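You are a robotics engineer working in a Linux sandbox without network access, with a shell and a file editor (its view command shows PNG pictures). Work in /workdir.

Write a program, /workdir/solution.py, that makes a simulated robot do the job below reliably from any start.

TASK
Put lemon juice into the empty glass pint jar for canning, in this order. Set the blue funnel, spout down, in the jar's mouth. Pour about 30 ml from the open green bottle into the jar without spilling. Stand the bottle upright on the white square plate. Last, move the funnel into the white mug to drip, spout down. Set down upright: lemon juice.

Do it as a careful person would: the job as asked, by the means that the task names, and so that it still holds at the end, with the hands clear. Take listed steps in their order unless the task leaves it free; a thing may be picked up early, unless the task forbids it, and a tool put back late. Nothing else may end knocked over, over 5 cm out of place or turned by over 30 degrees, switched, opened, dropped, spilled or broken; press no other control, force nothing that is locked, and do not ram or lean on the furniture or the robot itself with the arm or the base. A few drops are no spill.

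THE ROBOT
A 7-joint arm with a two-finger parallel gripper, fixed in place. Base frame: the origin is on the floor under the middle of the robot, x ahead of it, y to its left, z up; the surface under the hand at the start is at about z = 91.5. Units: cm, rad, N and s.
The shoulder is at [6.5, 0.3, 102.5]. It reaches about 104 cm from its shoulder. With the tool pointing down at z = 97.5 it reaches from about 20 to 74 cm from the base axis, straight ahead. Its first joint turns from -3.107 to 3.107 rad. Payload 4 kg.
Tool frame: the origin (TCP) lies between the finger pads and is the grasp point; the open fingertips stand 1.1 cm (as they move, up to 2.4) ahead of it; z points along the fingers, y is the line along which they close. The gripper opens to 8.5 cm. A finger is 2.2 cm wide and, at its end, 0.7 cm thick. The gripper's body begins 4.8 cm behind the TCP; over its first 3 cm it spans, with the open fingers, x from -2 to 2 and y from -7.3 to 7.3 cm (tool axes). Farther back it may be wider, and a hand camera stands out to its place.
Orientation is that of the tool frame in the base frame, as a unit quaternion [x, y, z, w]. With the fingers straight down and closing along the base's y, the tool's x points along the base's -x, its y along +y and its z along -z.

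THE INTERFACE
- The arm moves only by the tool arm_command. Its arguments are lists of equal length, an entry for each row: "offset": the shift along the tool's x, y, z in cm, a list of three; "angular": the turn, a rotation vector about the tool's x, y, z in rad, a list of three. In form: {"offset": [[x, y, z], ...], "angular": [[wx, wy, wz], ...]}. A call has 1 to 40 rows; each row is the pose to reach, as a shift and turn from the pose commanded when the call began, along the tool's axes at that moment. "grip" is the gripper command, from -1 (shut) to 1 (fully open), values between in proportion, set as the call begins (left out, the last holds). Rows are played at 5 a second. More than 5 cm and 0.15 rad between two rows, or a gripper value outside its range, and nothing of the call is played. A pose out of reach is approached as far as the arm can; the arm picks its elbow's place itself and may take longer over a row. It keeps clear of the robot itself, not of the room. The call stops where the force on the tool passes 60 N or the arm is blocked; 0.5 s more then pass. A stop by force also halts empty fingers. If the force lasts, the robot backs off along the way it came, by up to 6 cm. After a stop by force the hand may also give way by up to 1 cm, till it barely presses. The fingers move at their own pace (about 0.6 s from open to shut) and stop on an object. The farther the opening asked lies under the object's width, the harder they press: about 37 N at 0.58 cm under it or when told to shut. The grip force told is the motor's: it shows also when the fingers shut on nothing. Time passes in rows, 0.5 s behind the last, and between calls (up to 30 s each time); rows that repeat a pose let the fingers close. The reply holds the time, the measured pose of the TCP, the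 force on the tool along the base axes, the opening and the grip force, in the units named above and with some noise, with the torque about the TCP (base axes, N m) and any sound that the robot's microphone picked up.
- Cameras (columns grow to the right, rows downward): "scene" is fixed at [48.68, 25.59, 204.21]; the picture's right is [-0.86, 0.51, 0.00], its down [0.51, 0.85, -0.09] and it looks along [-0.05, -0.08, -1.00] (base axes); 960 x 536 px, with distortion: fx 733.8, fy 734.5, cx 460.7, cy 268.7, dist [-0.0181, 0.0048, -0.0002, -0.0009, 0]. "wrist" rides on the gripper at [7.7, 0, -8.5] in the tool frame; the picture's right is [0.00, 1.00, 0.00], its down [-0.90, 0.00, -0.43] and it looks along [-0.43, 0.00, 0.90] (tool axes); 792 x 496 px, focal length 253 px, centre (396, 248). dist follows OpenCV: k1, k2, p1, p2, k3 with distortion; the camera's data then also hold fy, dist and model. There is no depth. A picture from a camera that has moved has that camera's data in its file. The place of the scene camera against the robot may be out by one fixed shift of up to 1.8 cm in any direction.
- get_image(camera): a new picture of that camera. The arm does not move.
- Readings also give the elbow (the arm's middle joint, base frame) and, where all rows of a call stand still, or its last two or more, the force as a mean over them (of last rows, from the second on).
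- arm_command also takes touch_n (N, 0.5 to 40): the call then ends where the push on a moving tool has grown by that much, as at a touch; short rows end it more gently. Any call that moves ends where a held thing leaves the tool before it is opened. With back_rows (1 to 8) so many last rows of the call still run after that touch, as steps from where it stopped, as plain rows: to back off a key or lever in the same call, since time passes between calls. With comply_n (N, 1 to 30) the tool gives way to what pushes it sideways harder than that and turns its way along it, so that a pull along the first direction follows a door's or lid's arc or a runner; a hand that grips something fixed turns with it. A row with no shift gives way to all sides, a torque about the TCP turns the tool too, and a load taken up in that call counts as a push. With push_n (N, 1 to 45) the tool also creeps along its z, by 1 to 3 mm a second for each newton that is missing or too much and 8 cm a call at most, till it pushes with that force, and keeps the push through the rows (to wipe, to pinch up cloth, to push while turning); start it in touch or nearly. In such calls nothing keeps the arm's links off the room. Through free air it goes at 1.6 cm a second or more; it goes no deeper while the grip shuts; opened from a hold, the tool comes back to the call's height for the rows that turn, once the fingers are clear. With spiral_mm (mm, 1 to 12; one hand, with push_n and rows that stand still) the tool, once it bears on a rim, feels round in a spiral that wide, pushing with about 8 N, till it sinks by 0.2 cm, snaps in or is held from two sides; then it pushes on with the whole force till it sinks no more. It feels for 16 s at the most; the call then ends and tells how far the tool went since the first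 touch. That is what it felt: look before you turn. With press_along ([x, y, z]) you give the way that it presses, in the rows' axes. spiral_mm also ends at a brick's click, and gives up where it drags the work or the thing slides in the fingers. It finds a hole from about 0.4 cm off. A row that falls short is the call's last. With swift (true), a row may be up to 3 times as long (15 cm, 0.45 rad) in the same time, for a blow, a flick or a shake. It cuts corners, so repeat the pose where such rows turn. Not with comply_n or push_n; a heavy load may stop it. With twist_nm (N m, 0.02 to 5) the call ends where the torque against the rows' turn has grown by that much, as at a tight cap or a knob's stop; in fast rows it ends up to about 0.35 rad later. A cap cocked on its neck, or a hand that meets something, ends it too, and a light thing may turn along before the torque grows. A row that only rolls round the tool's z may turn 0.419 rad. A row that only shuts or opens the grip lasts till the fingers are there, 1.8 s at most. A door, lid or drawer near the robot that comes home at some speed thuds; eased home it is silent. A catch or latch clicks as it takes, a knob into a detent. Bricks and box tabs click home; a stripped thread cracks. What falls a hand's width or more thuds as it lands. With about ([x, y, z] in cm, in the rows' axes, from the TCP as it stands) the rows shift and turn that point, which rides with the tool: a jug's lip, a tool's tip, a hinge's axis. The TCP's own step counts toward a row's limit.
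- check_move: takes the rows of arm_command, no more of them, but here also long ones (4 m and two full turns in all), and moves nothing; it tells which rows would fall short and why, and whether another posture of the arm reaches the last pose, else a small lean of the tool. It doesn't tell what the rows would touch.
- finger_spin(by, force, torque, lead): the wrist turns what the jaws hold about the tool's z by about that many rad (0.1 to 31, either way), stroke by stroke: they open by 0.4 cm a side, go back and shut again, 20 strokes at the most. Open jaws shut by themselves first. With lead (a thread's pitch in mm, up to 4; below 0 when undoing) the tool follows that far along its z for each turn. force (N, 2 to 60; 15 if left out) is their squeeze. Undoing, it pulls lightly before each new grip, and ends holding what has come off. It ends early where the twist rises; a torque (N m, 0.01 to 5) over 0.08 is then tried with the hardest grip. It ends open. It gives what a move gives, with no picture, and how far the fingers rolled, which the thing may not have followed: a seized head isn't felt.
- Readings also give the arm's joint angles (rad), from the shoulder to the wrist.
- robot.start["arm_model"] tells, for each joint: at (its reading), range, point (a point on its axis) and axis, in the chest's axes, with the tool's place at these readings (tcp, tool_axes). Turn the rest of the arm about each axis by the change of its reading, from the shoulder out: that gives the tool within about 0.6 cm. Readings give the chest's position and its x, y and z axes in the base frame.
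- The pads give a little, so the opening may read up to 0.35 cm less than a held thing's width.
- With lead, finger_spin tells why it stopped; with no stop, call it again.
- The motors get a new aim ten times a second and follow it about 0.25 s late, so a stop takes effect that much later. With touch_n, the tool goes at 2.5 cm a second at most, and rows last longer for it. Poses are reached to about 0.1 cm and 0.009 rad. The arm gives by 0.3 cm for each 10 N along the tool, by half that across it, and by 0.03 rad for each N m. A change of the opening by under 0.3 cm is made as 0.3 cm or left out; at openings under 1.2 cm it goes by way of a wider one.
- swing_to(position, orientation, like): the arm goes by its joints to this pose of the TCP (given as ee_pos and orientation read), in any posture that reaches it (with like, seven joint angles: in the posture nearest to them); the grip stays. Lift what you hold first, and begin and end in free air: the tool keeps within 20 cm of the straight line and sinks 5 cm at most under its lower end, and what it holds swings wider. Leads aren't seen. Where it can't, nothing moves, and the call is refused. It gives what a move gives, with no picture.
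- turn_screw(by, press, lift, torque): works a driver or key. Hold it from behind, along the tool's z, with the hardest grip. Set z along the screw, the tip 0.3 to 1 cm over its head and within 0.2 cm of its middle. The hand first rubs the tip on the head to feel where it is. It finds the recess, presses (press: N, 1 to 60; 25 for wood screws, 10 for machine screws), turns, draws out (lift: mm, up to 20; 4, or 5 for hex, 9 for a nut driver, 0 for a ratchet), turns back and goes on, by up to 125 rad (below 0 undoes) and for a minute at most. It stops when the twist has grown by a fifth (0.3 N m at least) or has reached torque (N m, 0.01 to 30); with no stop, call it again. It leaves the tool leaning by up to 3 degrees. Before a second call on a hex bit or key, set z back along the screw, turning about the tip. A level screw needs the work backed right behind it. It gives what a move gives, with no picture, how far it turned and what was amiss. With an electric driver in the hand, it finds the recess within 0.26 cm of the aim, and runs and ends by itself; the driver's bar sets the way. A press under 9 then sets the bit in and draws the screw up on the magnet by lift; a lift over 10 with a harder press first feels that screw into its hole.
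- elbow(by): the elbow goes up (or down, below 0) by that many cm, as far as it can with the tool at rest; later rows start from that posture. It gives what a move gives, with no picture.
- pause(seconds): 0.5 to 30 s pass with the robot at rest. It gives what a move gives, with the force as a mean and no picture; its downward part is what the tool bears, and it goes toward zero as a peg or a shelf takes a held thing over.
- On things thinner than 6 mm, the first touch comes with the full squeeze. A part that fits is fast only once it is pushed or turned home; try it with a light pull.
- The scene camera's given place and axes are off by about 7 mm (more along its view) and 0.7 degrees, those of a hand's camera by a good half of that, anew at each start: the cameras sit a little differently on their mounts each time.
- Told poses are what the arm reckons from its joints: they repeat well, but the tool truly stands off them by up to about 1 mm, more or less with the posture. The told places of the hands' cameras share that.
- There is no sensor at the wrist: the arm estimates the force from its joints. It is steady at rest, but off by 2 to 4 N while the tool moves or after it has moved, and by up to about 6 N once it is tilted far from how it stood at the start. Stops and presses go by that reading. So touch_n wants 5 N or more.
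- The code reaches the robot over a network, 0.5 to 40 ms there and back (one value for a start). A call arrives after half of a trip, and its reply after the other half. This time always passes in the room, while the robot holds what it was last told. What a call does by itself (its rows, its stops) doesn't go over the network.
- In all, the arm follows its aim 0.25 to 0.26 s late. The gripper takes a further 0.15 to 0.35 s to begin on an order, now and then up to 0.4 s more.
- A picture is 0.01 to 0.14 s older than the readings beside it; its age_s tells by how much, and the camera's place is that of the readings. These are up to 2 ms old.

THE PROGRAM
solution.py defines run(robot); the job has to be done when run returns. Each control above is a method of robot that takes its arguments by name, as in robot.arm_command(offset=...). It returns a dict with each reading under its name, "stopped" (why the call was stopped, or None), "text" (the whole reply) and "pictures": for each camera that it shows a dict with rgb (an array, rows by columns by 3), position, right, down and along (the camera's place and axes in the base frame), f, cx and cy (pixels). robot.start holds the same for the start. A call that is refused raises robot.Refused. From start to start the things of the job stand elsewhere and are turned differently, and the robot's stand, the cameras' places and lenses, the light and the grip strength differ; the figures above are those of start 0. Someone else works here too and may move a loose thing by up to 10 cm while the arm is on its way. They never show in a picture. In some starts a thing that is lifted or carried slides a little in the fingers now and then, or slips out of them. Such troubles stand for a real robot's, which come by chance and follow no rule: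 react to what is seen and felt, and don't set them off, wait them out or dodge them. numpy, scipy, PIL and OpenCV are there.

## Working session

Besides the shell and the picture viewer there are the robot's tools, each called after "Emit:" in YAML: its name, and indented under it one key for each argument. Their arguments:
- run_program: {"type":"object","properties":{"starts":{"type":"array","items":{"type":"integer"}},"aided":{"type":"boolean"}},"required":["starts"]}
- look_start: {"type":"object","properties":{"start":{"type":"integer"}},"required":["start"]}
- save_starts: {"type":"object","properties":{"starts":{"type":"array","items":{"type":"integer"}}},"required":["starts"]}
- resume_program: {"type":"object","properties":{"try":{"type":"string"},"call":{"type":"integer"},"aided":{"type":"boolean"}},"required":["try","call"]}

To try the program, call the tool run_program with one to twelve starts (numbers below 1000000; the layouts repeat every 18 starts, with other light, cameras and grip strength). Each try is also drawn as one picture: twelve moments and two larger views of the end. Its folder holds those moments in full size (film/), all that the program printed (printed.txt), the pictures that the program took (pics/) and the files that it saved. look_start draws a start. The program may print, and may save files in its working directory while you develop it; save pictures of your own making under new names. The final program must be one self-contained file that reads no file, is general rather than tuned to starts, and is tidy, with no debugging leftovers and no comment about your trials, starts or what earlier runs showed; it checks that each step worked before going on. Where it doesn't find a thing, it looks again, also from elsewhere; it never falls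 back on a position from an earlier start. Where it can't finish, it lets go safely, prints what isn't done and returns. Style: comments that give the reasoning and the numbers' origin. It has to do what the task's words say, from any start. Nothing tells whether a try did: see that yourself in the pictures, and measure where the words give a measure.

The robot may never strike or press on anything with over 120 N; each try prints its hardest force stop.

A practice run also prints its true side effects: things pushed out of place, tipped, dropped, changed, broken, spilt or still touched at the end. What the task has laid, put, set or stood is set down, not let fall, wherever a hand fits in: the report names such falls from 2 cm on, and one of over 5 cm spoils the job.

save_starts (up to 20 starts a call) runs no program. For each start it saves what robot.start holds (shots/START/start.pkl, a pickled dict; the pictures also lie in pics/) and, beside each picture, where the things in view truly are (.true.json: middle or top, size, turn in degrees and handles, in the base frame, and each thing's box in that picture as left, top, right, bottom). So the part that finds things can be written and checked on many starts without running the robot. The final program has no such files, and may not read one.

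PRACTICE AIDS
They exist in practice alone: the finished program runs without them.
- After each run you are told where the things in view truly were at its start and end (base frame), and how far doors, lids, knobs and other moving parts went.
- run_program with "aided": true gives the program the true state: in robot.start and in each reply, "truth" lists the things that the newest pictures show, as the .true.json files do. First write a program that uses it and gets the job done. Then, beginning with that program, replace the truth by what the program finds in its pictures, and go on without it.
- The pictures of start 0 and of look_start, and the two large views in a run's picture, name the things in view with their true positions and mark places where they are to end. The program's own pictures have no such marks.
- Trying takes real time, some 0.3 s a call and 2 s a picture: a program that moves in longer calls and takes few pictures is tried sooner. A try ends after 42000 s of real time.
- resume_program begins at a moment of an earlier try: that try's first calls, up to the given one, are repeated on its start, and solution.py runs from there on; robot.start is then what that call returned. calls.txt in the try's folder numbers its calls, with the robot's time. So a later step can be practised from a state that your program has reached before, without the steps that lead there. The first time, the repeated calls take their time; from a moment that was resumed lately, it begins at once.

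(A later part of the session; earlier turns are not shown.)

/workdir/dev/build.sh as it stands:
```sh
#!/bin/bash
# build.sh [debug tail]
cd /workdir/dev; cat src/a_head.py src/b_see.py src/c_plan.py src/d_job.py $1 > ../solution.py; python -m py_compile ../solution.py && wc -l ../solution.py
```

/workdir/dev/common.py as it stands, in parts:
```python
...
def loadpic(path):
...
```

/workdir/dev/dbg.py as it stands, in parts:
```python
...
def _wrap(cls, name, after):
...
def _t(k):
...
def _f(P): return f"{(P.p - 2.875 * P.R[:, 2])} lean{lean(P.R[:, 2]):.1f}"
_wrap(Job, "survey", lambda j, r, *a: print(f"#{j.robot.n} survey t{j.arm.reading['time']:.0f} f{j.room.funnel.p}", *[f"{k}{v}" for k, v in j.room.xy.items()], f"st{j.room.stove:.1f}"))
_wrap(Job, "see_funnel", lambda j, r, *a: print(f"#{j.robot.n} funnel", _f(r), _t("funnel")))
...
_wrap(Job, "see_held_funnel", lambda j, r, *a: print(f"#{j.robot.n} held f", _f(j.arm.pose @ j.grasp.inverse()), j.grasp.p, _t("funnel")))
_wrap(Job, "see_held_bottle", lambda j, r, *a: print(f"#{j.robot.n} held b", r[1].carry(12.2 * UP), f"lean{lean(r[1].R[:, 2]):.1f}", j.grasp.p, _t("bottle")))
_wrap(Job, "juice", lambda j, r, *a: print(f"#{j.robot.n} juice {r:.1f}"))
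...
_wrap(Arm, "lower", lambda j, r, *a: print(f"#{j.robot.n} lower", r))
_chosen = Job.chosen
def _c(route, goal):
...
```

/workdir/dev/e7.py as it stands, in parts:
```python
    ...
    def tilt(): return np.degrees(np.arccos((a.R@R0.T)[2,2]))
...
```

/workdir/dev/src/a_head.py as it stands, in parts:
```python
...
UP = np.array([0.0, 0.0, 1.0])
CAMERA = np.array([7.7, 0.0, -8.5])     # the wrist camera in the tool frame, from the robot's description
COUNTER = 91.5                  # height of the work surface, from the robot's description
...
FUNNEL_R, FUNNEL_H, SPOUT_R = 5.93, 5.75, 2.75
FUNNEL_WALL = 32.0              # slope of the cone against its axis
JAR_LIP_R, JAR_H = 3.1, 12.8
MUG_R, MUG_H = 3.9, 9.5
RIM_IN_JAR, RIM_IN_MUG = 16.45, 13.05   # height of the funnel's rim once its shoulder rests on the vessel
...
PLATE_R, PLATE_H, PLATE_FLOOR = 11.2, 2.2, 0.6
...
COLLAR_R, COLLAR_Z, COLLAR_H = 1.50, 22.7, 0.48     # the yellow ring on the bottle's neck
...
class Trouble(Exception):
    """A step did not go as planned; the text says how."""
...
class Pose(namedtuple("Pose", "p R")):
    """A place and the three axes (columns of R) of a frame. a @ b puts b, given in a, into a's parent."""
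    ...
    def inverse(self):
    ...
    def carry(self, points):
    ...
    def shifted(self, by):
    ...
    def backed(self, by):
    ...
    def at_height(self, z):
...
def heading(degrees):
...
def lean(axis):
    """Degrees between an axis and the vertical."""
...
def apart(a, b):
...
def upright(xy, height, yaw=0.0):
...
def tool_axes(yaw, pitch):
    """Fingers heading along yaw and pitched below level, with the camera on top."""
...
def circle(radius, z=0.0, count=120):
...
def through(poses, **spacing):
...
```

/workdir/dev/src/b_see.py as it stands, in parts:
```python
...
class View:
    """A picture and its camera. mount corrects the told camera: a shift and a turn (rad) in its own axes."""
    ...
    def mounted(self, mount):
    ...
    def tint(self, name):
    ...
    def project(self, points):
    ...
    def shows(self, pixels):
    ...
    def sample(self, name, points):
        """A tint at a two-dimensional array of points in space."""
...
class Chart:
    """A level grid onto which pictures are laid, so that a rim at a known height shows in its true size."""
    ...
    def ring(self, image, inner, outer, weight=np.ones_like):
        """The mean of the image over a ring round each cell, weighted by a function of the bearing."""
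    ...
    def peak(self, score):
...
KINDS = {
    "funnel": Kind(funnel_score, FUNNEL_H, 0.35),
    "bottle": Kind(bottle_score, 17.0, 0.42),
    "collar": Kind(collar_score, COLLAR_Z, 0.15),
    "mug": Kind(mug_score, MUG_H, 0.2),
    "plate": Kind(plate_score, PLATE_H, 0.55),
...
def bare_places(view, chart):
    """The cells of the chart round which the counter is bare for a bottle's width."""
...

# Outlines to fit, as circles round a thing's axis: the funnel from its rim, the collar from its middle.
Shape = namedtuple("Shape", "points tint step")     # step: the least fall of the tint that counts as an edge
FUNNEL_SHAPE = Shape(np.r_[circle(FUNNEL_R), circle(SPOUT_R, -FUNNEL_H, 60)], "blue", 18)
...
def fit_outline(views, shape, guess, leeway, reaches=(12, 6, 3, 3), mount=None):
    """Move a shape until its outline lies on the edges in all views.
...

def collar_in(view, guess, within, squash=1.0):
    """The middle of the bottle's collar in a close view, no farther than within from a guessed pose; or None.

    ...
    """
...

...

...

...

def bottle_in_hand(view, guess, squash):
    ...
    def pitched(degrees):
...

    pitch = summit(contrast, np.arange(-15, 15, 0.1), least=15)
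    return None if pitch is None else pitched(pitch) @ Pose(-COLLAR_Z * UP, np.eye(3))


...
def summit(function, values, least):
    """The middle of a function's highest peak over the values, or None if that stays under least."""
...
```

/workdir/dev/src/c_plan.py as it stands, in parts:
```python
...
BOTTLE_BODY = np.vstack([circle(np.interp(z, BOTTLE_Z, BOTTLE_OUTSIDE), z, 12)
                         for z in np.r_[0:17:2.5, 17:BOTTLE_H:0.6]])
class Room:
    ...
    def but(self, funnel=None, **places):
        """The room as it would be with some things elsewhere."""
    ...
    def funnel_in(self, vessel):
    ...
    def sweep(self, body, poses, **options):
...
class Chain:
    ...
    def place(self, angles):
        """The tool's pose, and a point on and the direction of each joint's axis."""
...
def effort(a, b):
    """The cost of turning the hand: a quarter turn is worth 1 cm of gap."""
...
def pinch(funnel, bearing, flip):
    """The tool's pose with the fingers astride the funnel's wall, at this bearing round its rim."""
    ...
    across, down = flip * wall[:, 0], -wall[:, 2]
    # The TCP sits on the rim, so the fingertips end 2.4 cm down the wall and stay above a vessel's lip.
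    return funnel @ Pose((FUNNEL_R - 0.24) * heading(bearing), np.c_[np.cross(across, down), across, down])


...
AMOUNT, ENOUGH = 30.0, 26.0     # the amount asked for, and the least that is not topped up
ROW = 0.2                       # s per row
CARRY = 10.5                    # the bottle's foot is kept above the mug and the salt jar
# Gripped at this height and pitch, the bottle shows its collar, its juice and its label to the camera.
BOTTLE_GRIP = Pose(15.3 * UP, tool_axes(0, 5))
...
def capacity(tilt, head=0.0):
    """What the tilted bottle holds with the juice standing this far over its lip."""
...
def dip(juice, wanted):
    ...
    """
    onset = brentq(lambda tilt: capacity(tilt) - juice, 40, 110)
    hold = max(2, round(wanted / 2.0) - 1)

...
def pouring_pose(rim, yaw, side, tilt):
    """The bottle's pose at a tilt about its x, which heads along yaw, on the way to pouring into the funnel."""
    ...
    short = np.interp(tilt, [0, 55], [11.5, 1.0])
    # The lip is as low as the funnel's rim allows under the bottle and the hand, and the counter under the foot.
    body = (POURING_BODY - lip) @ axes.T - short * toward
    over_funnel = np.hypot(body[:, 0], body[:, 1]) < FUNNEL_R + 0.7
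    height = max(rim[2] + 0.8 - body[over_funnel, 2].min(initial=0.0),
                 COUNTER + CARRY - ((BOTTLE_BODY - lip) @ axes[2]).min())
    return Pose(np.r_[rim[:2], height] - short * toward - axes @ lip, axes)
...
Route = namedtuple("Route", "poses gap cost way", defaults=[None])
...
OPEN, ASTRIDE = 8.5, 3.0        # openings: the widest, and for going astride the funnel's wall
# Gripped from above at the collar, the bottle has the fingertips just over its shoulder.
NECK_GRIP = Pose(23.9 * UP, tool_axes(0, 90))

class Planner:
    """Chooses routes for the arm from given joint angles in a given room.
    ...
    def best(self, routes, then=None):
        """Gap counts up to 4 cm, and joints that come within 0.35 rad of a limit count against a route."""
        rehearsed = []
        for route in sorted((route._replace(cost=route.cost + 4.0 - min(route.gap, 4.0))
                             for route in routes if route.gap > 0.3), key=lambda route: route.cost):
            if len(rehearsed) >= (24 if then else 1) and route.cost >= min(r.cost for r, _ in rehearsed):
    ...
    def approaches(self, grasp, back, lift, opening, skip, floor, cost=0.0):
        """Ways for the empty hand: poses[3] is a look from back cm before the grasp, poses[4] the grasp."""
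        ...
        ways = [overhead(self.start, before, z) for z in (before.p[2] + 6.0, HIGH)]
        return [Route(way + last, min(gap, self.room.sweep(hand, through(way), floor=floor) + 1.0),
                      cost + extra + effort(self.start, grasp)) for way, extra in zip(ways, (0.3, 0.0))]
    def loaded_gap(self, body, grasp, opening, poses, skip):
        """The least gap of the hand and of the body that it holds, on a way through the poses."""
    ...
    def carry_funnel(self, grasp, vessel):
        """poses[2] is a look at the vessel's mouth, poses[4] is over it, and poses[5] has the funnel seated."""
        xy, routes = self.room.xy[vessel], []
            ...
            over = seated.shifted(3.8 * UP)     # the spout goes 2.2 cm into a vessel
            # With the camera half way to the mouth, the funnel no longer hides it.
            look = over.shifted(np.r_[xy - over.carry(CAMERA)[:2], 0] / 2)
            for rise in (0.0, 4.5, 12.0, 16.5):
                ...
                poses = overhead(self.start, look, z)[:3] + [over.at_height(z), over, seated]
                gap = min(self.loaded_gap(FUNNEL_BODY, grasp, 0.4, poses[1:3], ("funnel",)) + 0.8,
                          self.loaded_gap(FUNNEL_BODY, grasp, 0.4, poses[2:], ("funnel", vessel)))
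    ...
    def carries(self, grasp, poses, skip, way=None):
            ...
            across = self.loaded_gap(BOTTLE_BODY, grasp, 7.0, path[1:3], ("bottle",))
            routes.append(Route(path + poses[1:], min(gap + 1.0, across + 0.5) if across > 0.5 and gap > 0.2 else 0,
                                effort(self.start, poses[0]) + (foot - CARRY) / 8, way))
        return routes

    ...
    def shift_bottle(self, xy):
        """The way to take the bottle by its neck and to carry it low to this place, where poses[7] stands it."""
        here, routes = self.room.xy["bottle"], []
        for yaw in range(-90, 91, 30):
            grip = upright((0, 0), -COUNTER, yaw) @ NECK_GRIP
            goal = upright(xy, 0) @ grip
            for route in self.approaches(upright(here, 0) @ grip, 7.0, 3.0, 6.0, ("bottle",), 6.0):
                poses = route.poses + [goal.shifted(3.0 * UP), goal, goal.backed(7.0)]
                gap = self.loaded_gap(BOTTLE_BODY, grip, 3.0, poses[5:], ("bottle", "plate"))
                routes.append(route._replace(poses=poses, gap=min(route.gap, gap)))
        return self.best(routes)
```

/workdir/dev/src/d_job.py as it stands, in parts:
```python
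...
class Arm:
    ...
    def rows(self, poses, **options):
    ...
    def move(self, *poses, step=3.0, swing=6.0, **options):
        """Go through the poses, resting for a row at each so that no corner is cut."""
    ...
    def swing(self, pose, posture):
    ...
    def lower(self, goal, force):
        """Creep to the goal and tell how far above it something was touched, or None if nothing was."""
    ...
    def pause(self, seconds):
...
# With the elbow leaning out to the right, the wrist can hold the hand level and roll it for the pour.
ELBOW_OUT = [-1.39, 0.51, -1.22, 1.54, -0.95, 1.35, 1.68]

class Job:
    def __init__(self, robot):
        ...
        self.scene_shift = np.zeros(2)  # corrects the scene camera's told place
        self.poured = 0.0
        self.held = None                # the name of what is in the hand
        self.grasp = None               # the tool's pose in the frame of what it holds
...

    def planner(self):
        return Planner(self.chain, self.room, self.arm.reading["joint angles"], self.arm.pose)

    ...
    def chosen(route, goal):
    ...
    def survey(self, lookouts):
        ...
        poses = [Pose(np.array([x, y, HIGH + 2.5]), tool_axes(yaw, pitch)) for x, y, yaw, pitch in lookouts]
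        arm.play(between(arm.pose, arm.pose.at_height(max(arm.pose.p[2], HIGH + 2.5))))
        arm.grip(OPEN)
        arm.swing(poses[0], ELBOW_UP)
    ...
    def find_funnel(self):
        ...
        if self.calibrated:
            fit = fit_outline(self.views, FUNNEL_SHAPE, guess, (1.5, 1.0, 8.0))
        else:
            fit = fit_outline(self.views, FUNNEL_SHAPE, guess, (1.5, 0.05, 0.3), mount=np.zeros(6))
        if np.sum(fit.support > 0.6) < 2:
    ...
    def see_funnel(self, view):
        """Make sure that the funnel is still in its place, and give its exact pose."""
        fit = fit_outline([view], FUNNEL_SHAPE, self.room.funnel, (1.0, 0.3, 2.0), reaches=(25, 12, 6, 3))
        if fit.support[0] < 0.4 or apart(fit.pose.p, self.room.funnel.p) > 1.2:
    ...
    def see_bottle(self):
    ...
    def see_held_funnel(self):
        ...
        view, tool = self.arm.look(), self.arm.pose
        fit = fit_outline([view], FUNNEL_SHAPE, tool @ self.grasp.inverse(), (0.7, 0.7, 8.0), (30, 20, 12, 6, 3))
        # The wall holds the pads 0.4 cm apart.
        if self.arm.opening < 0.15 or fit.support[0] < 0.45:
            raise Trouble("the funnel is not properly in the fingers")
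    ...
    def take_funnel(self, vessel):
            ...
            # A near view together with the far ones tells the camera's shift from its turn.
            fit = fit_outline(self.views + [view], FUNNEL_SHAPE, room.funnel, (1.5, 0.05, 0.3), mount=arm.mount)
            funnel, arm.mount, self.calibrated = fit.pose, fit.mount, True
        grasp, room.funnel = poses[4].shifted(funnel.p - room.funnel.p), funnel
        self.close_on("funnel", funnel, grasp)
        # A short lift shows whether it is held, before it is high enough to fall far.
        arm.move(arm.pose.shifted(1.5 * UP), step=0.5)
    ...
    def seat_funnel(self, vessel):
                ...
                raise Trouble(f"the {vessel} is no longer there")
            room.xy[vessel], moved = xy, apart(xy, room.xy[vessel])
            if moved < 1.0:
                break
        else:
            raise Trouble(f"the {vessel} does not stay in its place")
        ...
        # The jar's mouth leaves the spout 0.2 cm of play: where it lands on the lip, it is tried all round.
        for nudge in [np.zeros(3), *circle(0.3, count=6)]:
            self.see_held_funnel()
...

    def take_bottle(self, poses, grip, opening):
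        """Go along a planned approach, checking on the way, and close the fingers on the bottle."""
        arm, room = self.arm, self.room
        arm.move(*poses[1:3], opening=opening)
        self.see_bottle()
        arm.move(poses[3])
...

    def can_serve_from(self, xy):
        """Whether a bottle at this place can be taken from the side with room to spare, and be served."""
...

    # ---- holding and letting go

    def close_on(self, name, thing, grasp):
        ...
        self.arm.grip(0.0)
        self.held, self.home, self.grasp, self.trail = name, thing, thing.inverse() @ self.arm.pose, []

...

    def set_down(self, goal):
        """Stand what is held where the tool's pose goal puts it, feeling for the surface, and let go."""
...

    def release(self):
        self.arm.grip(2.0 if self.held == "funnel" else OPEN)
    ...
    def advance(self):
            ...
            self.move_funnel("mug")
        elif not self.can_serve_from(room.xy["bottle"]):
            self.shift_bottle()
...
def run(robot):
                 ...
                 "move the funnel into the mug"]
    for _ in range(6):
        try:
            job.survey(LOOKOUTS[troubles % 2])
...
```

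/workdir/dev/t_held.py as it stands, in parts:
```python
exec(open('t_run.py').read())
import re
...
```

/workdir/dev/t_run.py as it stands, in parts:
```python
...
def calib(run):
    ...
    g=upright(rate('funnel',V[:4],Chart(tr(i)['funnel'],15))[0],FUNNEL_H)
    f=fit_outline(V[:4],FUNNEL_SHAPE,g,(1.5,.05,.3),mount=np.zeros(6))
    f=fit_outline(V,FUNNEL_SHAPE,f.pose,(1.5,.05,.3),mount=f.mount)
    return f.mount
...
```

View /tmp/m2.png

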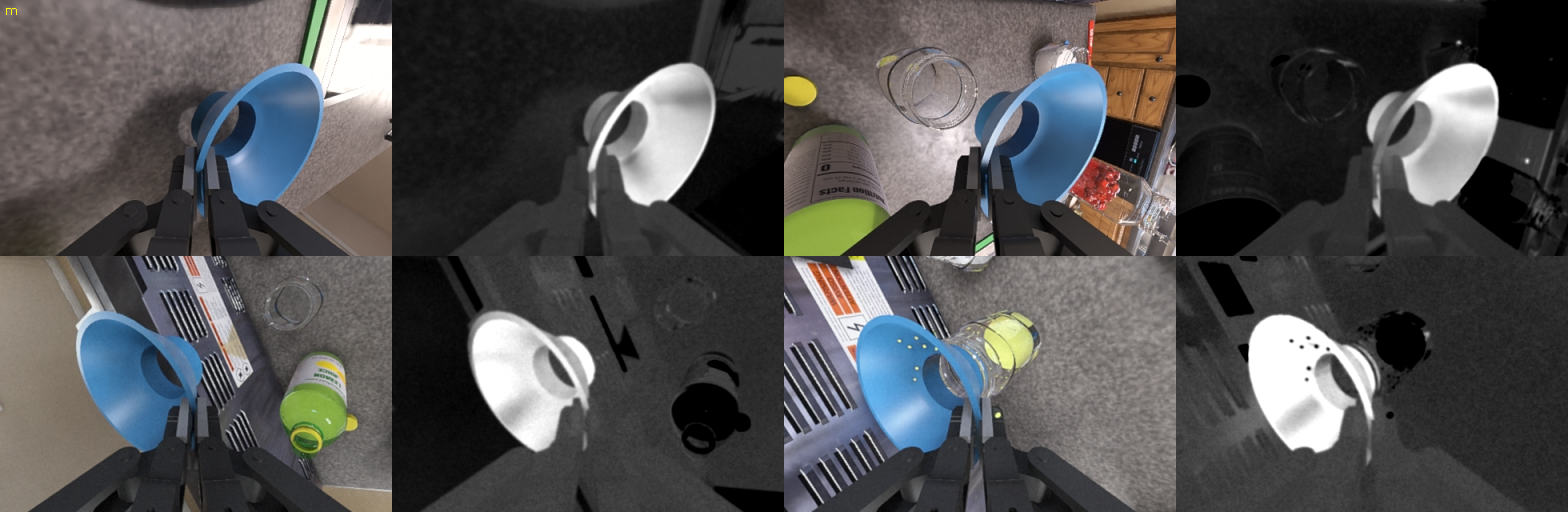

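```bash
cd /workdir/dev; cat > ed.py <<'E'
def sub(path, pairs):
    s=open('/workdir/dev/src/'+path).read()
    for a,b in pairs:
        assert s.count(a)==1,(s.count(a),a)
        s=s.replace(a,b)
    open('/workdir/dev/src/'+path,'w').write(s)
def cut(path,a,b,new):
    s=open('/workdir/dev/src/'+path).read(); assert s.count(a)==1,(s.count(a),a); i=s.index(a); j=s.index(b,i+1) if b else len(s)
    open('/workdir/dev/src/'+path,'w').write(s[:i]+new+s[j:])
E
python - <<'E'
from ed import *
cut('b_see.py','# Outlines to fit, as circles','def collar_in','''def mouth_middle(view, xy, height):
    """The middle of a jar or mug seen from straight above, where all its rings are concentric."""
    radii = np.arange(2.3, 4.3, 0.05)[:, None, None] * circle(1.0, count=90)

    def sharpness(middle):
        slope = np.diff(np.log(view.sample("grey", upright(middle, height).p + radii) + 20), axis=0)
        # Capping the slopes keeps a few highlights from outweighing the rest of a ring.
        return np.sum(np.mean(slope / np.hypot(slope, 0.03), axis=1) ** 2)

    chart = Chart(xy, 0.6, cell=0.04)
    return chart.peak(np.apply_along_axis(sharpness, 2, chart.xy))[0]


FUNNEL_OUTLINE = np.r_[circle(FUNNEL_R), circle(SPOUT_R, -FUNNEL_H, 60)]    # from the middle of its rim
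Match = namedtuple("Match", "points normals edges shown")   # shown: how many points lie within the picture
Fit = namedtuple("Fit", "pose mount support")               # support: per view, the share of those that met an edge
# How far a guess of the funnel's pose may be off: along three axes (cm) and about them.
STANDING = (1.5, 1.5, 0.05, 0.3, 0.3, 0.01)     # on the counter
RESTING = (1.5, 1.5, 0.5, 4.0, 4.0, 0.01)       # on or in anything
PINCHED = (0.7, 0.03, 0.7, 0.5, 8.0, 0.01)      # in the tool's axes: it can only slide along the flat pads


def match_outline(view, pose, reach, count=100):
    """Points of the funnel's outline, their outward normals in the picture, and the edges found along these."""
    pixels = view.project(pose.carry(FUNNEL_OUTLINE))
    a = cv2.convexHull(pixels.astype(np.float32), returnPoints=False).ravel()
    b = np.roll(a, -1)
    # Long sides of the hull bridge the hollows between rim and spout, and are no edges of the funnel.
    real = np.linalg.norm(FUNNEL_OUTLINE[a] - FUNNEL_OUTLINE[b], axis=1) < 1.0
    a, b = a[real], b[real]
    sides = pixels[b] - pixels[a]
    lengths = np.linalg.norm(sides, axis=1) + 1e-9
    marks = (np.arange(count) + 0.5) / count * lengths.sum()
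    k = np.searchsorted(np.cumsum(lengths), marks)
    share = (1 - (np.cumsum(lengths)[k] - marks) / lengths[k])[:, None]
    points = FUNNEL_OUTLINE[a[k]] * (1 - share) + FUNNEL_OUTLINE[b[k]] * share
    normals = np.c_[sides[k, 1], -sides[k, 0]] / lengths[k, None]
    start = view.project(pose.carry(points))
    offsets = np.arange(-reach - 1.5, reach + 1.6, 0.25)
    probes = start[:, None] + normals[:, None] * offsets[None, :, None]
    values = map_coordinates(view.tint("blue"), [probes[..., 1], probes[..., 0]], order=1, mode="nearest")
    if reach > 4:
        values = np.clip(values, 0, 45)     # hides the edges between lit and shaded blue from a wide search
    fall, offsets = values[:, :-12] - values[:, 12:], offsets[6:-6]
    best = fall.max(1, keepdims=True)
    weights = np.clip(fall - 0.6 * best, 0, None) * (abs(offsets - offsets[fall.argmax(1), None]) < 3) + 1e-12
    edges = start + normals * (weights @ offsets / weights.sum(1))[:, None]
    good = (best[:, 0] > 15) & view.shows(edges)    # 15 is well over the grain of a picture
    return Match(points[good], normals[good], edges[good], view.shows(start).sum())


def fit_funnel(views, guess, leeway, frame=None, mount=None):
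    """Move the funnel from a guessed pose until its outline lies on the edges in all views.

    leeway counts in the given frame, or else in the funnel's own. Given a mount to start from, the camera's
    mount is fitted too, within the accuracy that it is told to have.
    """
    frame = frame or guess
    x, scale = np.zeros(6), np.r_[leeway[:3], np.radians(leeway[3:])]
    if mount is not None:
        x, scale = np.r_[x, mount], np.r_[scale, 0.35, 0.35, 0.8, [0.006] * 3]

    def unpack(x):
        pose = frame @ Pose(x[:3], Rotation.from_rotvec(x[3:6]).as_matrix()) @ frame.inverse() @ guess
        return pose, views if mount is None else [view.mounted(x[6:]) for view in views]

    def misses(x, matches):
        pose, cameras = unpack(x)
        return [np.sum((view.project(pose.carry(match.points)) - match.edges) * match.normals, axis=1)
                for view, match in zip(cameras, matches)]

    def cost(x, matches, spread):
        # Cauchy's loss: edges of whatever hides part of the funnel count for little. A wide search trusts
        # its edges less, and so keeps closer to the guess.
        miss = np.concatenate(misses(x, matches))
        return np.r_[np.sign(miss) * 0.6 * np.sqrt(np.log1p((miss / spread) ** 2)), x / scale]

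    for reach in (30, 20, 12, 6, 3, 3):     # pixels
        pose, cameras = unpack(x)
        matches = [match_outline(view, pose, reach) for view in cameras]
        x = least_squares(cost, x, x_scale=scale, args=(matches, reach / 5), max_nfev=30).x
    met = np.array([np.sum(abs(miss) < 1.2) for miss in misses(x, matches)])
    return Fit(unpack(x)[0], x[6:], met / np.maximum([match.shown for match in matches], 25))


''')
sub('b_see.py',[('''    pitch = summit(contrast, np.arange(-15, 15, 0.1), least=15)
    return None if pitch is None else pitched(pitch) @ Pose(-COLLAR_Z * UP, np.eye(3))
''','''    # Where a sheen hides the label's edge, the bottle is taken not to have turned.
    return pitched(summit(contrast, np.arange(-15, 15, 0.1), least=15) or 0.0) @ Pose(-COLLAR_Z * UP, np.eye(3))
''')])
sub('a_head.py',[("FUNNEL_WALL = 32.0              # slope of the cone against its axis","FUNNEL_WALL, WALL_R = 32.0, 5.45    # the cone's slope against its axis, and where pads hold it at the rim")])
sub('c_plan.py',[('''    # The TCP sits on the rim, so the fingertips end 2.4 cm down the wall and stay above a vessel's lip.
    return funnel @ Pose((FUNNEL_R - 0.24) * heading(bearing), np.c_[np.cross(across, down), across, down])
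''','''    # The fingertips end 3 cm down the wall: that allows for sliding, and stays above a vessel's lip.
    return funnel @ Pose(WALL_R * heading(bearing) + 0.6 * down, np.c_[np.cross(across, down), across, down])
'''),
("CARRY = 10.5                    # the bottle's foot is kept above the mug and the salt jar","CARRY = 12.5                    # the bottle's foot stays above the mug and the salt jar, even if it slides"),
("""    height = max(rim[2] + 0.8 - body[over_funnel, 2].min(initial=0.0),
                 COUNTER + CARRY - ((BOTTLE_BODY - lip) @ axes[2]).min())""","""    foot = COUNTER + np.interp(tilt, [0, 60], [CARRY, MUG_H + 1.0])
    height = max(rim[2] + 0.8 - body[over_funnel, 2].min(initial=0.0), foot - ((BOTTLE_BODY - lip) @ axes[2]).min())"""),
("and the counter under the foot.","and the mug under the foot."),
('''# Gripped from above at the collar, the bottle has the fingertips just over its shoulder.
NECK_GRIP = Pose(23.9 * UP, tool_axes(0, 90))''','''# With this grip on the bottle the hand passes over the jar, and the palm just clears the bottle's shoulder.
STEEP_GRIP = Pose(np.array([-0.6, 0.0, 16.3]), tool_axes(0, 30))'''),
('''        """Gap counts up to 4 cm, and joints that come within 0.35 rad of a limit count against a route."""
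        rehearsed = []
        for route in sorted((route._replace(cost=route.cost + 4.0 - min(route.gap, 4.0))
''','''        """Gaps under 4 cm, and joints that come within 0.35 rad of a limit, count against a route."""
        rehearsed = []
        for route in sorted((route._replace(cost=route.cost + np.interp(route.gap, [0, 1.5, 4], [8, 2.5, 0]))
'''),
('''            # With the camera half way to the mouth, the funnel no longer hides it.
            look = over.shifted(np.r_[xy - over.carry(CAMERA)[:2], 0] / 2)''','''            look = over.shifted(np.r_[xy - over.carry(CAMERA)[:2], 0])'''),
("poses[2] is a look at the vessel's mouth, poses[4] is over it, and poses[5] has the funnel seated.","poses[2] has the camera over the vessel, poses[4] the spout, and poses[5] has the funnel seated."),
('''        """The way to take the bottle by its neck and to carry it low to this place, where poses[7] stands it."""
        here, routes = self.room.xy["bottle"], []
        for yaw in range(-90, 91, 30):
            grip = upright((0, 0), -COUNTER, yaw) @ NECK_GRIP
            goal = upright(xy, 0) @ grip
            for route in self.approaches(upright(here, 0) @ grip, 7.0, 3.0, 6.0, ("bottle",), 6.0):
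                poses = route.poses + [goal.shifted(3.0 * UP), goal, goal.backed(7.0)]
                gap = self.loaded_gap(BOTTLE_BODY, grip, 3.0, poses[5:], ("bottle", "plate"))
                routes.append(route._replace(poses=poses, gap=min(route.gap, gap)))
        return self.best(routes)
''','''        """The way to take the bottle with the steep grip and carry it low to this place; poses[7] stands it."""
        routes = []
        for yaw in range(-30, 121, 10):
            grasp, goal = (upright(place, 0, yaw) @ STEEP_GRIP for place in (self.room.xy["bottle"], xy))
            for route in self.approaches(grasp, 9.0, 3.5, OPEN, ("bottle",), 6.0):
                poses = route.poses + [goal.shifted(3.5 * UP), goal, goal.backed(7.0)]
                gap = self.loaded_gap(BOTTLE_BODY, STEEP_GRIP, OPEN, poses[5:8], ("bottle", "plate"))
                routes.append(route._replace(poses=poses, gap=min(route.gap, gap)))
        return self.best(routes)
'''),
('''    onset = brentq(lambda tilt: capacity(tilt) - juice, 40, 110)
''','''    juice += SURPLUS
    onset = brentq(lambda tilt: capacity(tilt) - juice, 40, 110)
'''),
("ROW = 0.2 ","SURPLUS = 13.0                  # measured: the bottle pours as if it held this much more than its level says\nROW = 0.2 "),
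])
E
cat > t_fit.py <<'E'
exec(open('t_run.py').read().replace('fit_outline(V[:4],FUNNEL_SHAPE,g,(1.5,.05,.3),','fit_funnel(V[:4],g,STANDING,').replace('fit_outline(V,FUNNEL_SHAPE,f.pose,(1.5,.05,.3),','fit_funnel(V,f.pose,STANDING,'))
E
sed -i 's/fit_outline(V\[:4\],FUNNEL_SHAPE,g,(1.5,.05,.3),/fit_funnel(V[:4],g,STANDING,/; s/fit_outline(V,FUNNEL_SHAPE,f.pose,(1.5,.05,.3),/fit_funnel(V,f.pose,STANDING,/' t_run.py
cat > t_fit.py <<'E'
from t_held import *
for run in sys.argv[1:]:
    m=calib(run); cp=callpics(run); print(run,m.round(3)); g=None; E=[]
    for l in open(f'/workdir/runs/{run}/printed.txt'):
        if 'route the funnel' in l: g=None
        k=re.match(r'#(\d+) held f.*T\[([^\]]*)\] tilt(\d+)',l)
        if not k: continue
        n=int(k[1]); T=np.array(eval(k[2])); p=C.loadpic(cp[n]); tool=toolpose(p); v=View(p,m)
        if g is None:
            flip=-np.sign((tool.inverse().carry(T))[1]); g=pinch(upright((0,0),0),0,flip); g=(upright((0,0),0).inverse()@g).backed(0.45)
        f=fit_funnel([v],tool@g.inverse(),PINCHED,frame=tool); g=f.pose.inverse()@tool
        e=f.pose.carry(-2.875*UP)-T; E.append(e)
        if abs(e).max()>0.17 or f.support[0]<0.6: print('  ',n,e.round(2),round(lean(f.pose.R[:,2]),1),k[3],f.support.round(2),round(np.hypot(*g.p[:2])-.625*g.p[2],2))
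    print(len(E),np.mean(E,0).round(2),np.std(E,0).round(2))
E
python t_fit.py 010_start14 011_start5 011_start13 011_start16
```

```text
010_start14 [ 0.062  0.102  1.41  -0.003  0.003 -0.005]
   95 [-0.05 -0.02 -0.04] 1.2 1 [0.56] 5.47
   97 [-0.01 -0.03  0.01] 0.5 1 [0.59] 5.48
6 [-0.05 -0.04 -0.03] [0.04 0.03 0.03]
011_start5 [-0.285 -0.456 -0.028 -0.013  0.004 -0.004]
41 [0.   0.04 0.04] [0.04 0.04 0.04]
011_start13 [-0.275 -0.223  0.631 -0.001  0.005  0.006]
   132 [ 0.08  0.05 -0.01] 1.4 1 [0.58] 5.5
6 [ 0.06 -0.03  0.02] [0.06 0.06 0.03]
011_start16 [ 0.194 -0.022 -0.281  0.001  0.002 -0.001]
   31 [-0.04  0.18 -0.  ] 0.0 0 [0.73] 5.52
   237 [-0.12 -0.03  0.1 ] 0.8 1 [0.56] 5.44
24 [-0.06  0.11 -0.01] [0.03 0.05 0.04]
```

```bash
cd /workdir/dev; M=f python t_plan.py > /tmp/pf.txt 2>&1 & sed -i 's/^ELBOW_OUT.*/ELBOW_OUT=[-1.39,0.51,-1.22,1.54,2.20,-1.35,-1.46]/' t_reloc.py; python t_reloc.py; wait; cat /tmp/pf.txt
```

```text
0 [62.5 33. ] 3.0 None
0 [66.  29.5] 2.2 1.5
0 [66.5 33.5] 2.6 2.8
0 [68.5 26. ] 1.9 2.9
2 [61.9 27.9] 3.0 1.2
2 [64.9 24.9] 3.0 1.8
2 [66.9 28.4] 2.7 3.3
2 [66.9 21.4] 3.0 2.7
10 [61.9 28.1] 3.0 1.7
10 [64.4 24.6] 3.0 2.7
10 [66.4 28.1] 3.0 3.4
10 [66.4 21.1] 3.0 3.4
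 0 pinch 45 g0.6 s0.34 jar 0 g0.6 s0.50 up4 | pinch 60 g2.3 s0.41 mug 75 g2.3 s0.40 up0 |  4
 1 pinch 60 g2.5 s0.56 jar 60 g2.5 s0.54 up0 | pinch 45 g3.6 s0.38 mug 45 g3.6 s0.35 up4 |  2
 2 pinch -30 g2.7 s0.27 jar -15 g3.4 s0.43 up0 | pinch 45 g3.6 s0.48 mug 45 g3.6 s0.45 up4 |  2
 3 pinch 90 g2.9 s0.39 jar 60 g2.9 s0.37 up0 | pinch 30 g3.1 s0.34 mug 30 g3.1 s0.42 up4 |  3
 4 pinch 75 g2.5 s0.42 jar 75 g2.5 s0.41 up0 | pinch 45 g2.8 s0.45 mug 45 g2.8 s0.43 up4 |  3
 5 pinch -90 g0.5 s0.38 jar 0 g0.5 s0.25 up4 | pinch 60 g3.6 s0.42 mug 45 g3.6 s0.50 up4 |  4
 6 pinch 75 g2.1 s0.41 jar 75 g2.5 s0.40 up0 | pinch 60 g3.6 s0.35 mug 45 g3.6 s0.41 up4 |  3
 7 pinch -105 g2.6 s0.22 jar -30 g4.0 s0.21 up0 | pinch 45 g3.6 s0.38 mug 45 g3.6 s0.37 up4 |  3
 8 pinch -60 g4.2 s0.56 jar 0 g6.2 s0.31 up0 | pinch 60 g3.6 s0.33 mug 60 g3.6 s0.35 up4 |  3
 9 pinch 45 g3.7 s0.56 jar 0 g3.7 s0.49 up0 | pinch 60 g3.6 s0.40 mug 60 g3.6 s0.48 up4 |  3
10 pinch 75 g2.2 s0.41 jar 105 g2.2 s0.26 up4 | pinch 60 g3.6 s0.39 mug 60 g3.6 s0.32 up4 |  3
11 pinch 75 g2.5 s0.52 jar 75 g2.5 s0.50 up0 | pinch 60 g3.6 s0.40 mug 60 g3.6 s0.43 up4 |  2
12 pinch -45 g1.9 s0.38 jar 0 g6.2 s0.52 up0 | pinch 60 g3.6 s0.40 mug 60 g3.6 s0.39 up4 |  2
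13 pinch 45 g3.0 s0.37 jar 45 g3.0 s0.42 up16 | pinch 60 g3.6 s0.45 mug 60 g3.6 s0.39 up4 |  3
14 pinch 75 g2.3 s0.44 jar 75 g2.5 s0.42 up0 | pinch 45 g3.6 s0.40 mug 60 g3.6 s0.43 up4 |  2
15 pinch -90 g2.7 s0.34 jar -45 g5.4 s0.33 up0 | pinch 45 g3.6 s0.33 mug 45 g3.6 s0.48 up4 |  2
16 pinch 45 g3.0 s0.26 jar 60 g3.0 s0.34 up16 | pinch 60 g2.6 s0.42 mug 90 g2.6 s0.42 up0 |  5
17 pinch -45 g1.8 s0.45 jar 30 g1.8 s0.42 up12 | pinch 60 g2.4 s0.44 mug 60 g2.4 s0.41 up0 |  3
```

```bash
cd /workdir/dev; python - <<'E'
from ed import *
sub('c_plan.py',[
("min(gap, self.room.sweep(hand, through(way), floor=floor) + 1.0),","min(gap, self.room.sweep(hand, through(way), floor=floor)),"),
('poses[1:3], ("funnel",)) + 0.8,','poses[1:3], ("funnel",)),'),
("""            routes.append(Route(path + poses[1:], min(gap + 1.0, across + 0.5) if across > 0.5 and gap > 0.2 else 0,
                                effort(self.start, poses[0]) + (foot - CARRY) / 8, way))
""","""            cost = effort(self.start, poses[0]) + (foot - CARRY) / 8
            # The bottle is measured in the fingers before the rest of the way, so a gap there counts double.
            routes.append(Route(path + poses[1:], min(2 * gap, across), cost, way))
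"""),
])
E
M=f python t_plan.py > /tmp/pf.txt 2>&1 &  M=b Q='[-1.384,0.522,-1.203,1.59,2.197,-1.321,-1.41]' python t_plan.py > /tmp/pb.txt;  wait; cat /tmp/pf.txt /tmp/pb.txt
```

```text
 0 pinch 45 g0.5 s0.34 jar 0 g0.5 s0.50 up4 | pinch 60 g2.8 s0.41 mug 75 g2.8 s0.40 up4 |  4
 1 pinch 60 g4.1 s0.56 jar 75 g4.2 s0.43 up4 | pinch 45 g2.8 s0.38 mug 45 g2.8 s0.35 up4 |  3
 2 pinch -30 g2.7 s0.27 jar -15 g3.4 s0.43 up0 | pinch 45 g2.8 s0.48 mug 45 g2.8 s0.45 up4 |  3
 3 pinch 90 g2.1 s0.39 jar 60 g2.1 s0.37 up0 | pinch 30 g2.8 s0.34 mug 30 g2.8 s0.42 up4 |  3
 4 pinch 60 g3.9 s0.56 jar 90 g4.0 s0.44 up4 | pinch 45 g2.8 s0.45 mug 45 g2.8 s0.43 up4 |  3
 5 pinch -90 g0.5 s0.38 jar 0 g0.5 s0.25 up4 | pinch 60 g2.8 s0.42 mug 60 g2.8 s0.36 up4 |  4
 6 pinch 75 g2.1 s0.41 jar 75 g6.2 s0.28 up4 | pinch 60 g2.8 s0.35 mug 45 g2.8 s0.41 up4 |  4
 7 pinch -105 g2.6 s0.22 jar -30 g4.0 s0.21 up0 | pinch 45 g2.8 s0.38 mug 45 g2.8 s0.37 up4 |  3
 8 pinch -60 g4.1 s0.56 jar 0 g5.4 s0.31 up0 | pinch 60 g2.8 s0.33 mug 60 g2.8 s0.35 up4 |  3
 9 pinch 45 g2.9 s0.56 jar 0 g2.9 s0.49 up0 | pinch 60 g2.8 s0.40 mug 60 g2.8 s0.48 up4 |  3
10 pinch 75 g2.2 s0.41 jar 105 g2.2 s0.26 up4 | pinch 60 g2.8 s0.39 mug 75 g2.8 s0.43 up4 |  3
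11 pinch 75 g4.1 s0.52 jar 75 g5.0 s0.38 up4 | pinch 60 g2.8 s0.40 mug 60 g2.8 s0.43 up4 |  3
12 pinch -45 g1.9 s0.38 jar 0 g5.4 s0.52 up0 | pinch 60 g2.8 s0.40 mug 60 g2.8 s0.39 up4 |  3
13 pinch 45 g3.0 s0.37 jar 45 g3.0 s0.42 up16 | pinch 60 g2.8 s0.45 mug 60 g2.8 s0.39 up4 |  3
14 pinch 75 g2.3 s0.44 jar 75 g5.6 s0.30 up4 | pinch 45 g2.8 s0.40 mug 45 g2.8 s0.44 up4 |  3
15 pinch -90 g2.7 s0.34 jar -45 g5.0 s0.33 up0 | pinch 45 g2.8 s0.33 mug 45 g2.8 s0.48 up4 |  3
16 pinch 45 g3.0 s0.26 jar 60 g3.0 s0.34 up16 | pinch 60 g1.8 s0.42 mug 90 g1.8 s0.42 up0 |  5
17 pinch -45 g1.8 s0.45 jar 30 g1.8 s0.42 up12 | pinch 60 g2.8 s0.44 mug 60 g2.8 s0.41 up4 |  3
 0 NOGRASP  0
 1 grasp 75 g3.5 s0.66 pour (50, -1) g3.5 s0.24 plate 50 g5.6 s0.53 |  5
 2 NOGRASP  0
 3 grasp 110 g2.9 s0.40 pour (100, -1) g2.9 s0.23 plate 60 g5.3 s0.46 |  7
 4 grasp 105 g2.9 s0.45 pour (90, -1) g2.9 s0.34 plate 60 g5.1 s0.67 |  6
 5 grasp 85 g1.6 s0.38 pour (100, 1) g2.0 s0.41 plate 50 g2.0 s0.63 |  6
 6 grasp 80 g2.9 s0.62 pour (110, -1) g2.9 s0.23 plate 60 g4.8 s0.51 |  7
 7 grasp 100 g2.9 s0.39 pour (100, -1) g2.9 s0.25 plate 50 g4.7 s0.55 |  6
 8 grasp 60 g2.9 s0.66 pour (110, -1) g2.9 s0.28 plate 50 g4.6 s0.53 |  6
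 9 grasp 70 g3.5 s0.72 pour (70, -1) g3.5 s0.55 plate 60 g5.5 s0.73 |  6
10 NOGRASP  0
11 grasp 90 g2.9 s0.56 pour (80, -1) g2.9 s0.42 plate 80 g5.2 s0.49 |  6
12 grasp 80 g2.9 s0.70 pour (80, -1) g2.9 s0.49 plate 60 g5.1 s0.71 |  6
13 grasp 100 g2.2 s0.51 pour (80, -1) g2.9 s0.35 plate 70 g4.7 s0.60 |  5
14 grasp 80 g2.9 s0.72 pour (90, -1) g2.9 s0.37 plate 60 g5.1 s0.69 |  7
15 grasp 85 g2.9 s0.72 pour (100, -1) g2.9 s0.30 plate 60 g5.2 s0.59 |  7
16 grasp 75 g2.0 s0.33 pour (80, 1) g2.0 s0.41 plate 80 g2.0 s0.48 |  6
17 grasp 80 g2.9 s0.67 pour (80, -1) g2.9 s0.44 plate 60 g4.3 s0.72 |  5
[-1.384  0.522 -1.203  1.59   2.197 -1.321 -1.41 ] [  8.865 -20.289 139.253]
```

```bash
cd /workdir/dev; python - <<'E'
from ed import *
sub('d_job.py',[
('''ELBOW_OUT = [-1.39, 0.51, -1.22, 1.54, -0.95, 1.35, 1.68]''','''# The two postures differ by a flip of the wrist, and each leaves room for a roll to one side.
ELBOW_OUT = [[-1.39, 0.51, -1.22, 1.54, -0.95, 1.35, 1.68], [-1.39, 0.51, -1.22, 1.54, 2.20, -1.35, -1.46]]'''),
("fit_outline(self.views, FUNNEL_SHAPE, guess, (1.5, 1.0, 8.0))","fit_funnel(self.views, guess, RESTING)"),
("fit_outline(self.views, FUNNEL_SHAPE, guess, (1.5, 0.05, 0.3), mount=np.zeros(6))","fit_funnel(self.views, guess, STANDING, mount=np.zeros(6))"),
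("fit_outline([view], FUNNEL_SHAPE, self.room.funnel, (1.0, 0.3, 2.0), reaches=(25, 12, 6, 3))","fit_funnel([view], self.room.funnel, STANDING)"),
("fit_outline([view], FUNNEL_SHAPE, tool @ self.grasp.inverse(), (0.7, 0.7, 8.0), (30, 20, 12, 6, 3))","fit_funnel([view], tool @ self.grasp.inverse(), PINCHED, frame=tool)"),
("fit.support[0] < 0.45:","fit.support[0] < 0.35:"),
("""fit_outline(self.views + [view], FUNNEL_SHAPE, room.funnel, (1.5, 0.05, 0.3), mount=arm.mount)""","""fit_funnel(self.views + [view], room.funnel, STANDING, mount=arm.mount)"""),
("""        grasp, room.funnel = poses[4].shifted(funnel.p - room.funnel.p), funnel
        self.close_on("funnel", funnel, grasp)
""","""        shift = funnel.p - room.funnel.p
        self.close_on("funnel", room.funnel.shifted(shift), poses[4].shifted(shift))
"""),
("""            room.xy[vessel], moved = xy, apart(xy, room.xy[vessel])
            if moved < 1.0:
                break
""","""            room.xy[vessel] = xy
            if apart(xy, view.place) < 1.0:
                room.xy[vessel] = mouth_middle(view, xy, KINDS[vessel].height)
                break
"""),
("for nudge in [np.zeros(3), *circle(0.3, count=6)]:","for nudge in [np.zeros(3), np.zeros(3), *circle(0.3, count=6)]:"),
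("""    def take_bottle(self, poses, grip, opening):""","""    def take_bottle(self, poses, grip):"""),
("""        arm.move(*poses[1:3], opening=opening)
        self.see_bottle()""","""        arm.move(*poses[1:3], opening=OPEN)
        self.see_bottle()"""),
("name, thing, thing.inverse() @ self.arm.pose, []","name, thing, thing.inverse() @ grasp, []"),
("""        self.poured = 0.0
""","""        self.full, self.poured = None, 0.0      # the juice in the bottle before the first dip, and what has left
"""),
("HIGH + 2.5)))\n        arm.grip","HIGH + 4.0)))\n        arm.grip"),
])
cut('d_job.py','    def can_serve_from','    # ---- holding and letting go','''    def serving_posture(self, room):
        """The posture from which the bottle is best served in this room, with a gap of 1 cm at least; or None."""
        routes = [Planner(self.chain, room, posture).serve(self.poured < ENOUGH) for posture in ELBOW_OUT]
        costs = [route.cost if route is not None and route.gap > 1.0 else np.inf for route in routes]
        return ELBOW_OUT[np.argmin(costs)] if min(costs) < np.inf else None

    def has_room(self, xy):
        """Whether, with the bottle at this place, the funnel can be set in the jar and the bottle then be served."""
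        room = self.room.but(bottle=xy)
        if self.poured < ENOUGH and not room.funnel_in("jar"):
            if self.planner(room).take_funnel("jar") is None:
                return False
            room = room.but(funnel=upright(room.xy["jar"], RIM_IN_JAR))
        return self.serving_posture(room) is not None

    def shift_bottle(self):
        """Stand the hemmed-in bottle on the nearest bare place where it has room."""
        arm, room, tried = self.arm, self.room, []
        places = bare_places(self.overview, Chart(room.xy["bottle"], 30.0, cell=0.5))
        for xy in sorted(places, key=lambda xy: apart(xy, room.xy["bottle"])):
            # The hand needs about 18 cm between the bottle and the middle of the funnel in the jar.
            if (apart(xy, room.xy["jar"]) > 18.0 and 35.0 < xy[0] < 72.0 and all(apart(xy, t) > 4.0 for t in tried)
                    and room.gap(upright(xy, 0).carry(BOTTLE_BODY), skip=("bottle",), floor=-5.0) > 2.5):
                tried.append(xy)
                route = self.planner().shift_bottle(xy)
                if route is not None and self.has_room(xy):
                    break
        else:
            raise Trouble("there is no place from which the bottle can be served")
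        self.take_bottle(route.poses, STEEP_GRIP)
        self.carry(arm.pose.shifted(3.5 * UP), step=0.6)
        self.carry(route.poses[6], step=1.2, swing=3.0)
        self.lower(route.poses[7])
        self.release()

    def serve(self):
        """Take the bottle, pour what is still missing, and stand it on the plate."""
        arm, pouring, posture = self.arm, self.poured < ENOUGH, self.serving_posture(self.room)
        arm.swing(self.chain.place(np.array(posture))[0], posture)
        self.take_bottle(self.chosen(self.planner().serve(pouring), "the bottle").poses, BOTTLE_GRIP)
        self.carry(arm.pose.shifted(1.0 * UP), step=0.4)
        self.see_held_bottle()
        if pouring:
            self.pour()
        self.stand_bottle()

    def pour(self):
        arm, room = self.arm, self.room
        deepest = dip(self.juice() - AMOUNT, AMOUNT).max()
        route = self.chosen(self.planner().pour(self.grasp, deepest), "the pouring place")
        self.carry(*route.poses[1:4], step=1.5, swing=4.0)

        def poses(tilts):
            return [pouring_pose(room.funnel.p, *route.way, tilt) @ self.grasp for tilt in tilts]

        def tilt_to(goal):
            tilts = np.linspace(lean((arm.pose @ self.grasp.inverse()).R[:, 2]), goal, 21)
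            arm.rows(through([arm.pose] + poses([*tilts[1:], goal]), step=2.0))

        for _ in range(5):
            juice = self.juice()
            self.full = self.full or juice
            self.poured = self.full - juice
            if self.poured >= ENOUGH:
                return
            # Too little can be topped up and too much cannot, so the aim is 1 ml low.
            tilts = dip(juice, AMOUNT - 1.0 - self.poured)
            try:
                tilt_to(tilts[0])
                arm.pause(1.0)
                self.see_funnel(self.see_held_bottle()[0])
                arm.move(*poses(tilts[:1]))
                arm.rows(poses(tilts[1:]))
                arm.pause(1.5)      # lets the last drop fall into the funnel
            finally:
                tilt_to(0.0)
        raise Trouble("too little juice comes out")

    def stand_bottle(self):
        room, planned = self.room, self.grasp
        poses = self.chosen(self.planner().stand_bottle(planned, room.xy["plate"], PLATE_FLOOR), "the plate").poses
        self.carry(*poses[1:4], step=1.5, swing=4.0)
        self.see_held_bottle()
        self.lower(poses[4] @ planned.inverse() @ self.grasp)
        # If the plate has been moved, the bottle comes down on its sloping rim, where it would not stand.
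        if self.see_held_bottle()[1].p[2] > COUNTER + PLATE_FLOOR + 0.7:
            raise Trouble("the plate has been moved")
        self.release()

''')
cut('d_job.py','    def set_down','    def release','''    def lower(self, goal):
        """Bring what is held down on the surface where the tool's pose goal would stand it."""
        self.arm.move(goal.at_height(max(self.arm.pose.p[2], goal.p[2] + 2.0)), step=0.8, swing=3.0)
        if self.arm.lower(goal.shifted(-1.0 * UP), force=6.0) is None:
            raise Trouble("nothing was felt under what is held")

''')
sub('d_job.py',[('''    def planner(self):
        return Planner(self.chain, self.room, ''','''    def planner(self, room=None):
        return Planner(self.chain, room or self.room, '''),
("self.can_serve_from(room.xy","self.has_room(room.xy"),
("for _ in range(6):\n        try","for _ in range(9):\n        try"),
])
s=open('dbg.py').read()
s=s.replace('''_T = {}
''','''_T = {}
import builtins, time as _time
_t0 = _time.time()
def print(*a):
    t = " ".join(map(str, a))
    open("log.txt", "a").write(t + "\\n")
    if t.startswith(("Done", "Trying", "Not done")): builtins.print(t)
''').replace('''_chosen = Job.chosen''','''_dip = dip
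def dip(juice, wanted):
    t = _dip(juice, wanted); print(f"dip {juice:.1f} {wanted:.1f} top {t.max():.2f} rows {len(t)}"); return t
_wrap(Arm, "pause", lambda j, r, *a: None)
_mm = mouth_middle
def mouth_middle(view, xy, h):
    r = _mm(view, xy, h); print("mouth", xy, r, "cam", view.place); return r
_chosen = Job.chosen''').replace('''j.grasp.p, _t("bottle")))''','''j.grasp.p, j.arm.opening, j.arm.reading["grip_force"], _t("bottle")))''').replace('''survey t{j.arm.reading['time']:.0f}''','''survey t{j.arm.reading['time']:.0f} real{_time.time() - _t0:.0f}''')
open('dbg.py','w').write(s)
E
./build.sh dbg.py
```

```text
1300 ../solution.py
Traceback (most recent call last):
  File "<stdin>", line 2, in <module>
  File "/workdir/dev/ed.py", line 4, in sub
    assert s.count(a)==1,(s.count(a),a)
           ^^^^^^^^^^^^^
AssertionError: (0, 'HIGH + 2.5)))\n        arm.grip')
```

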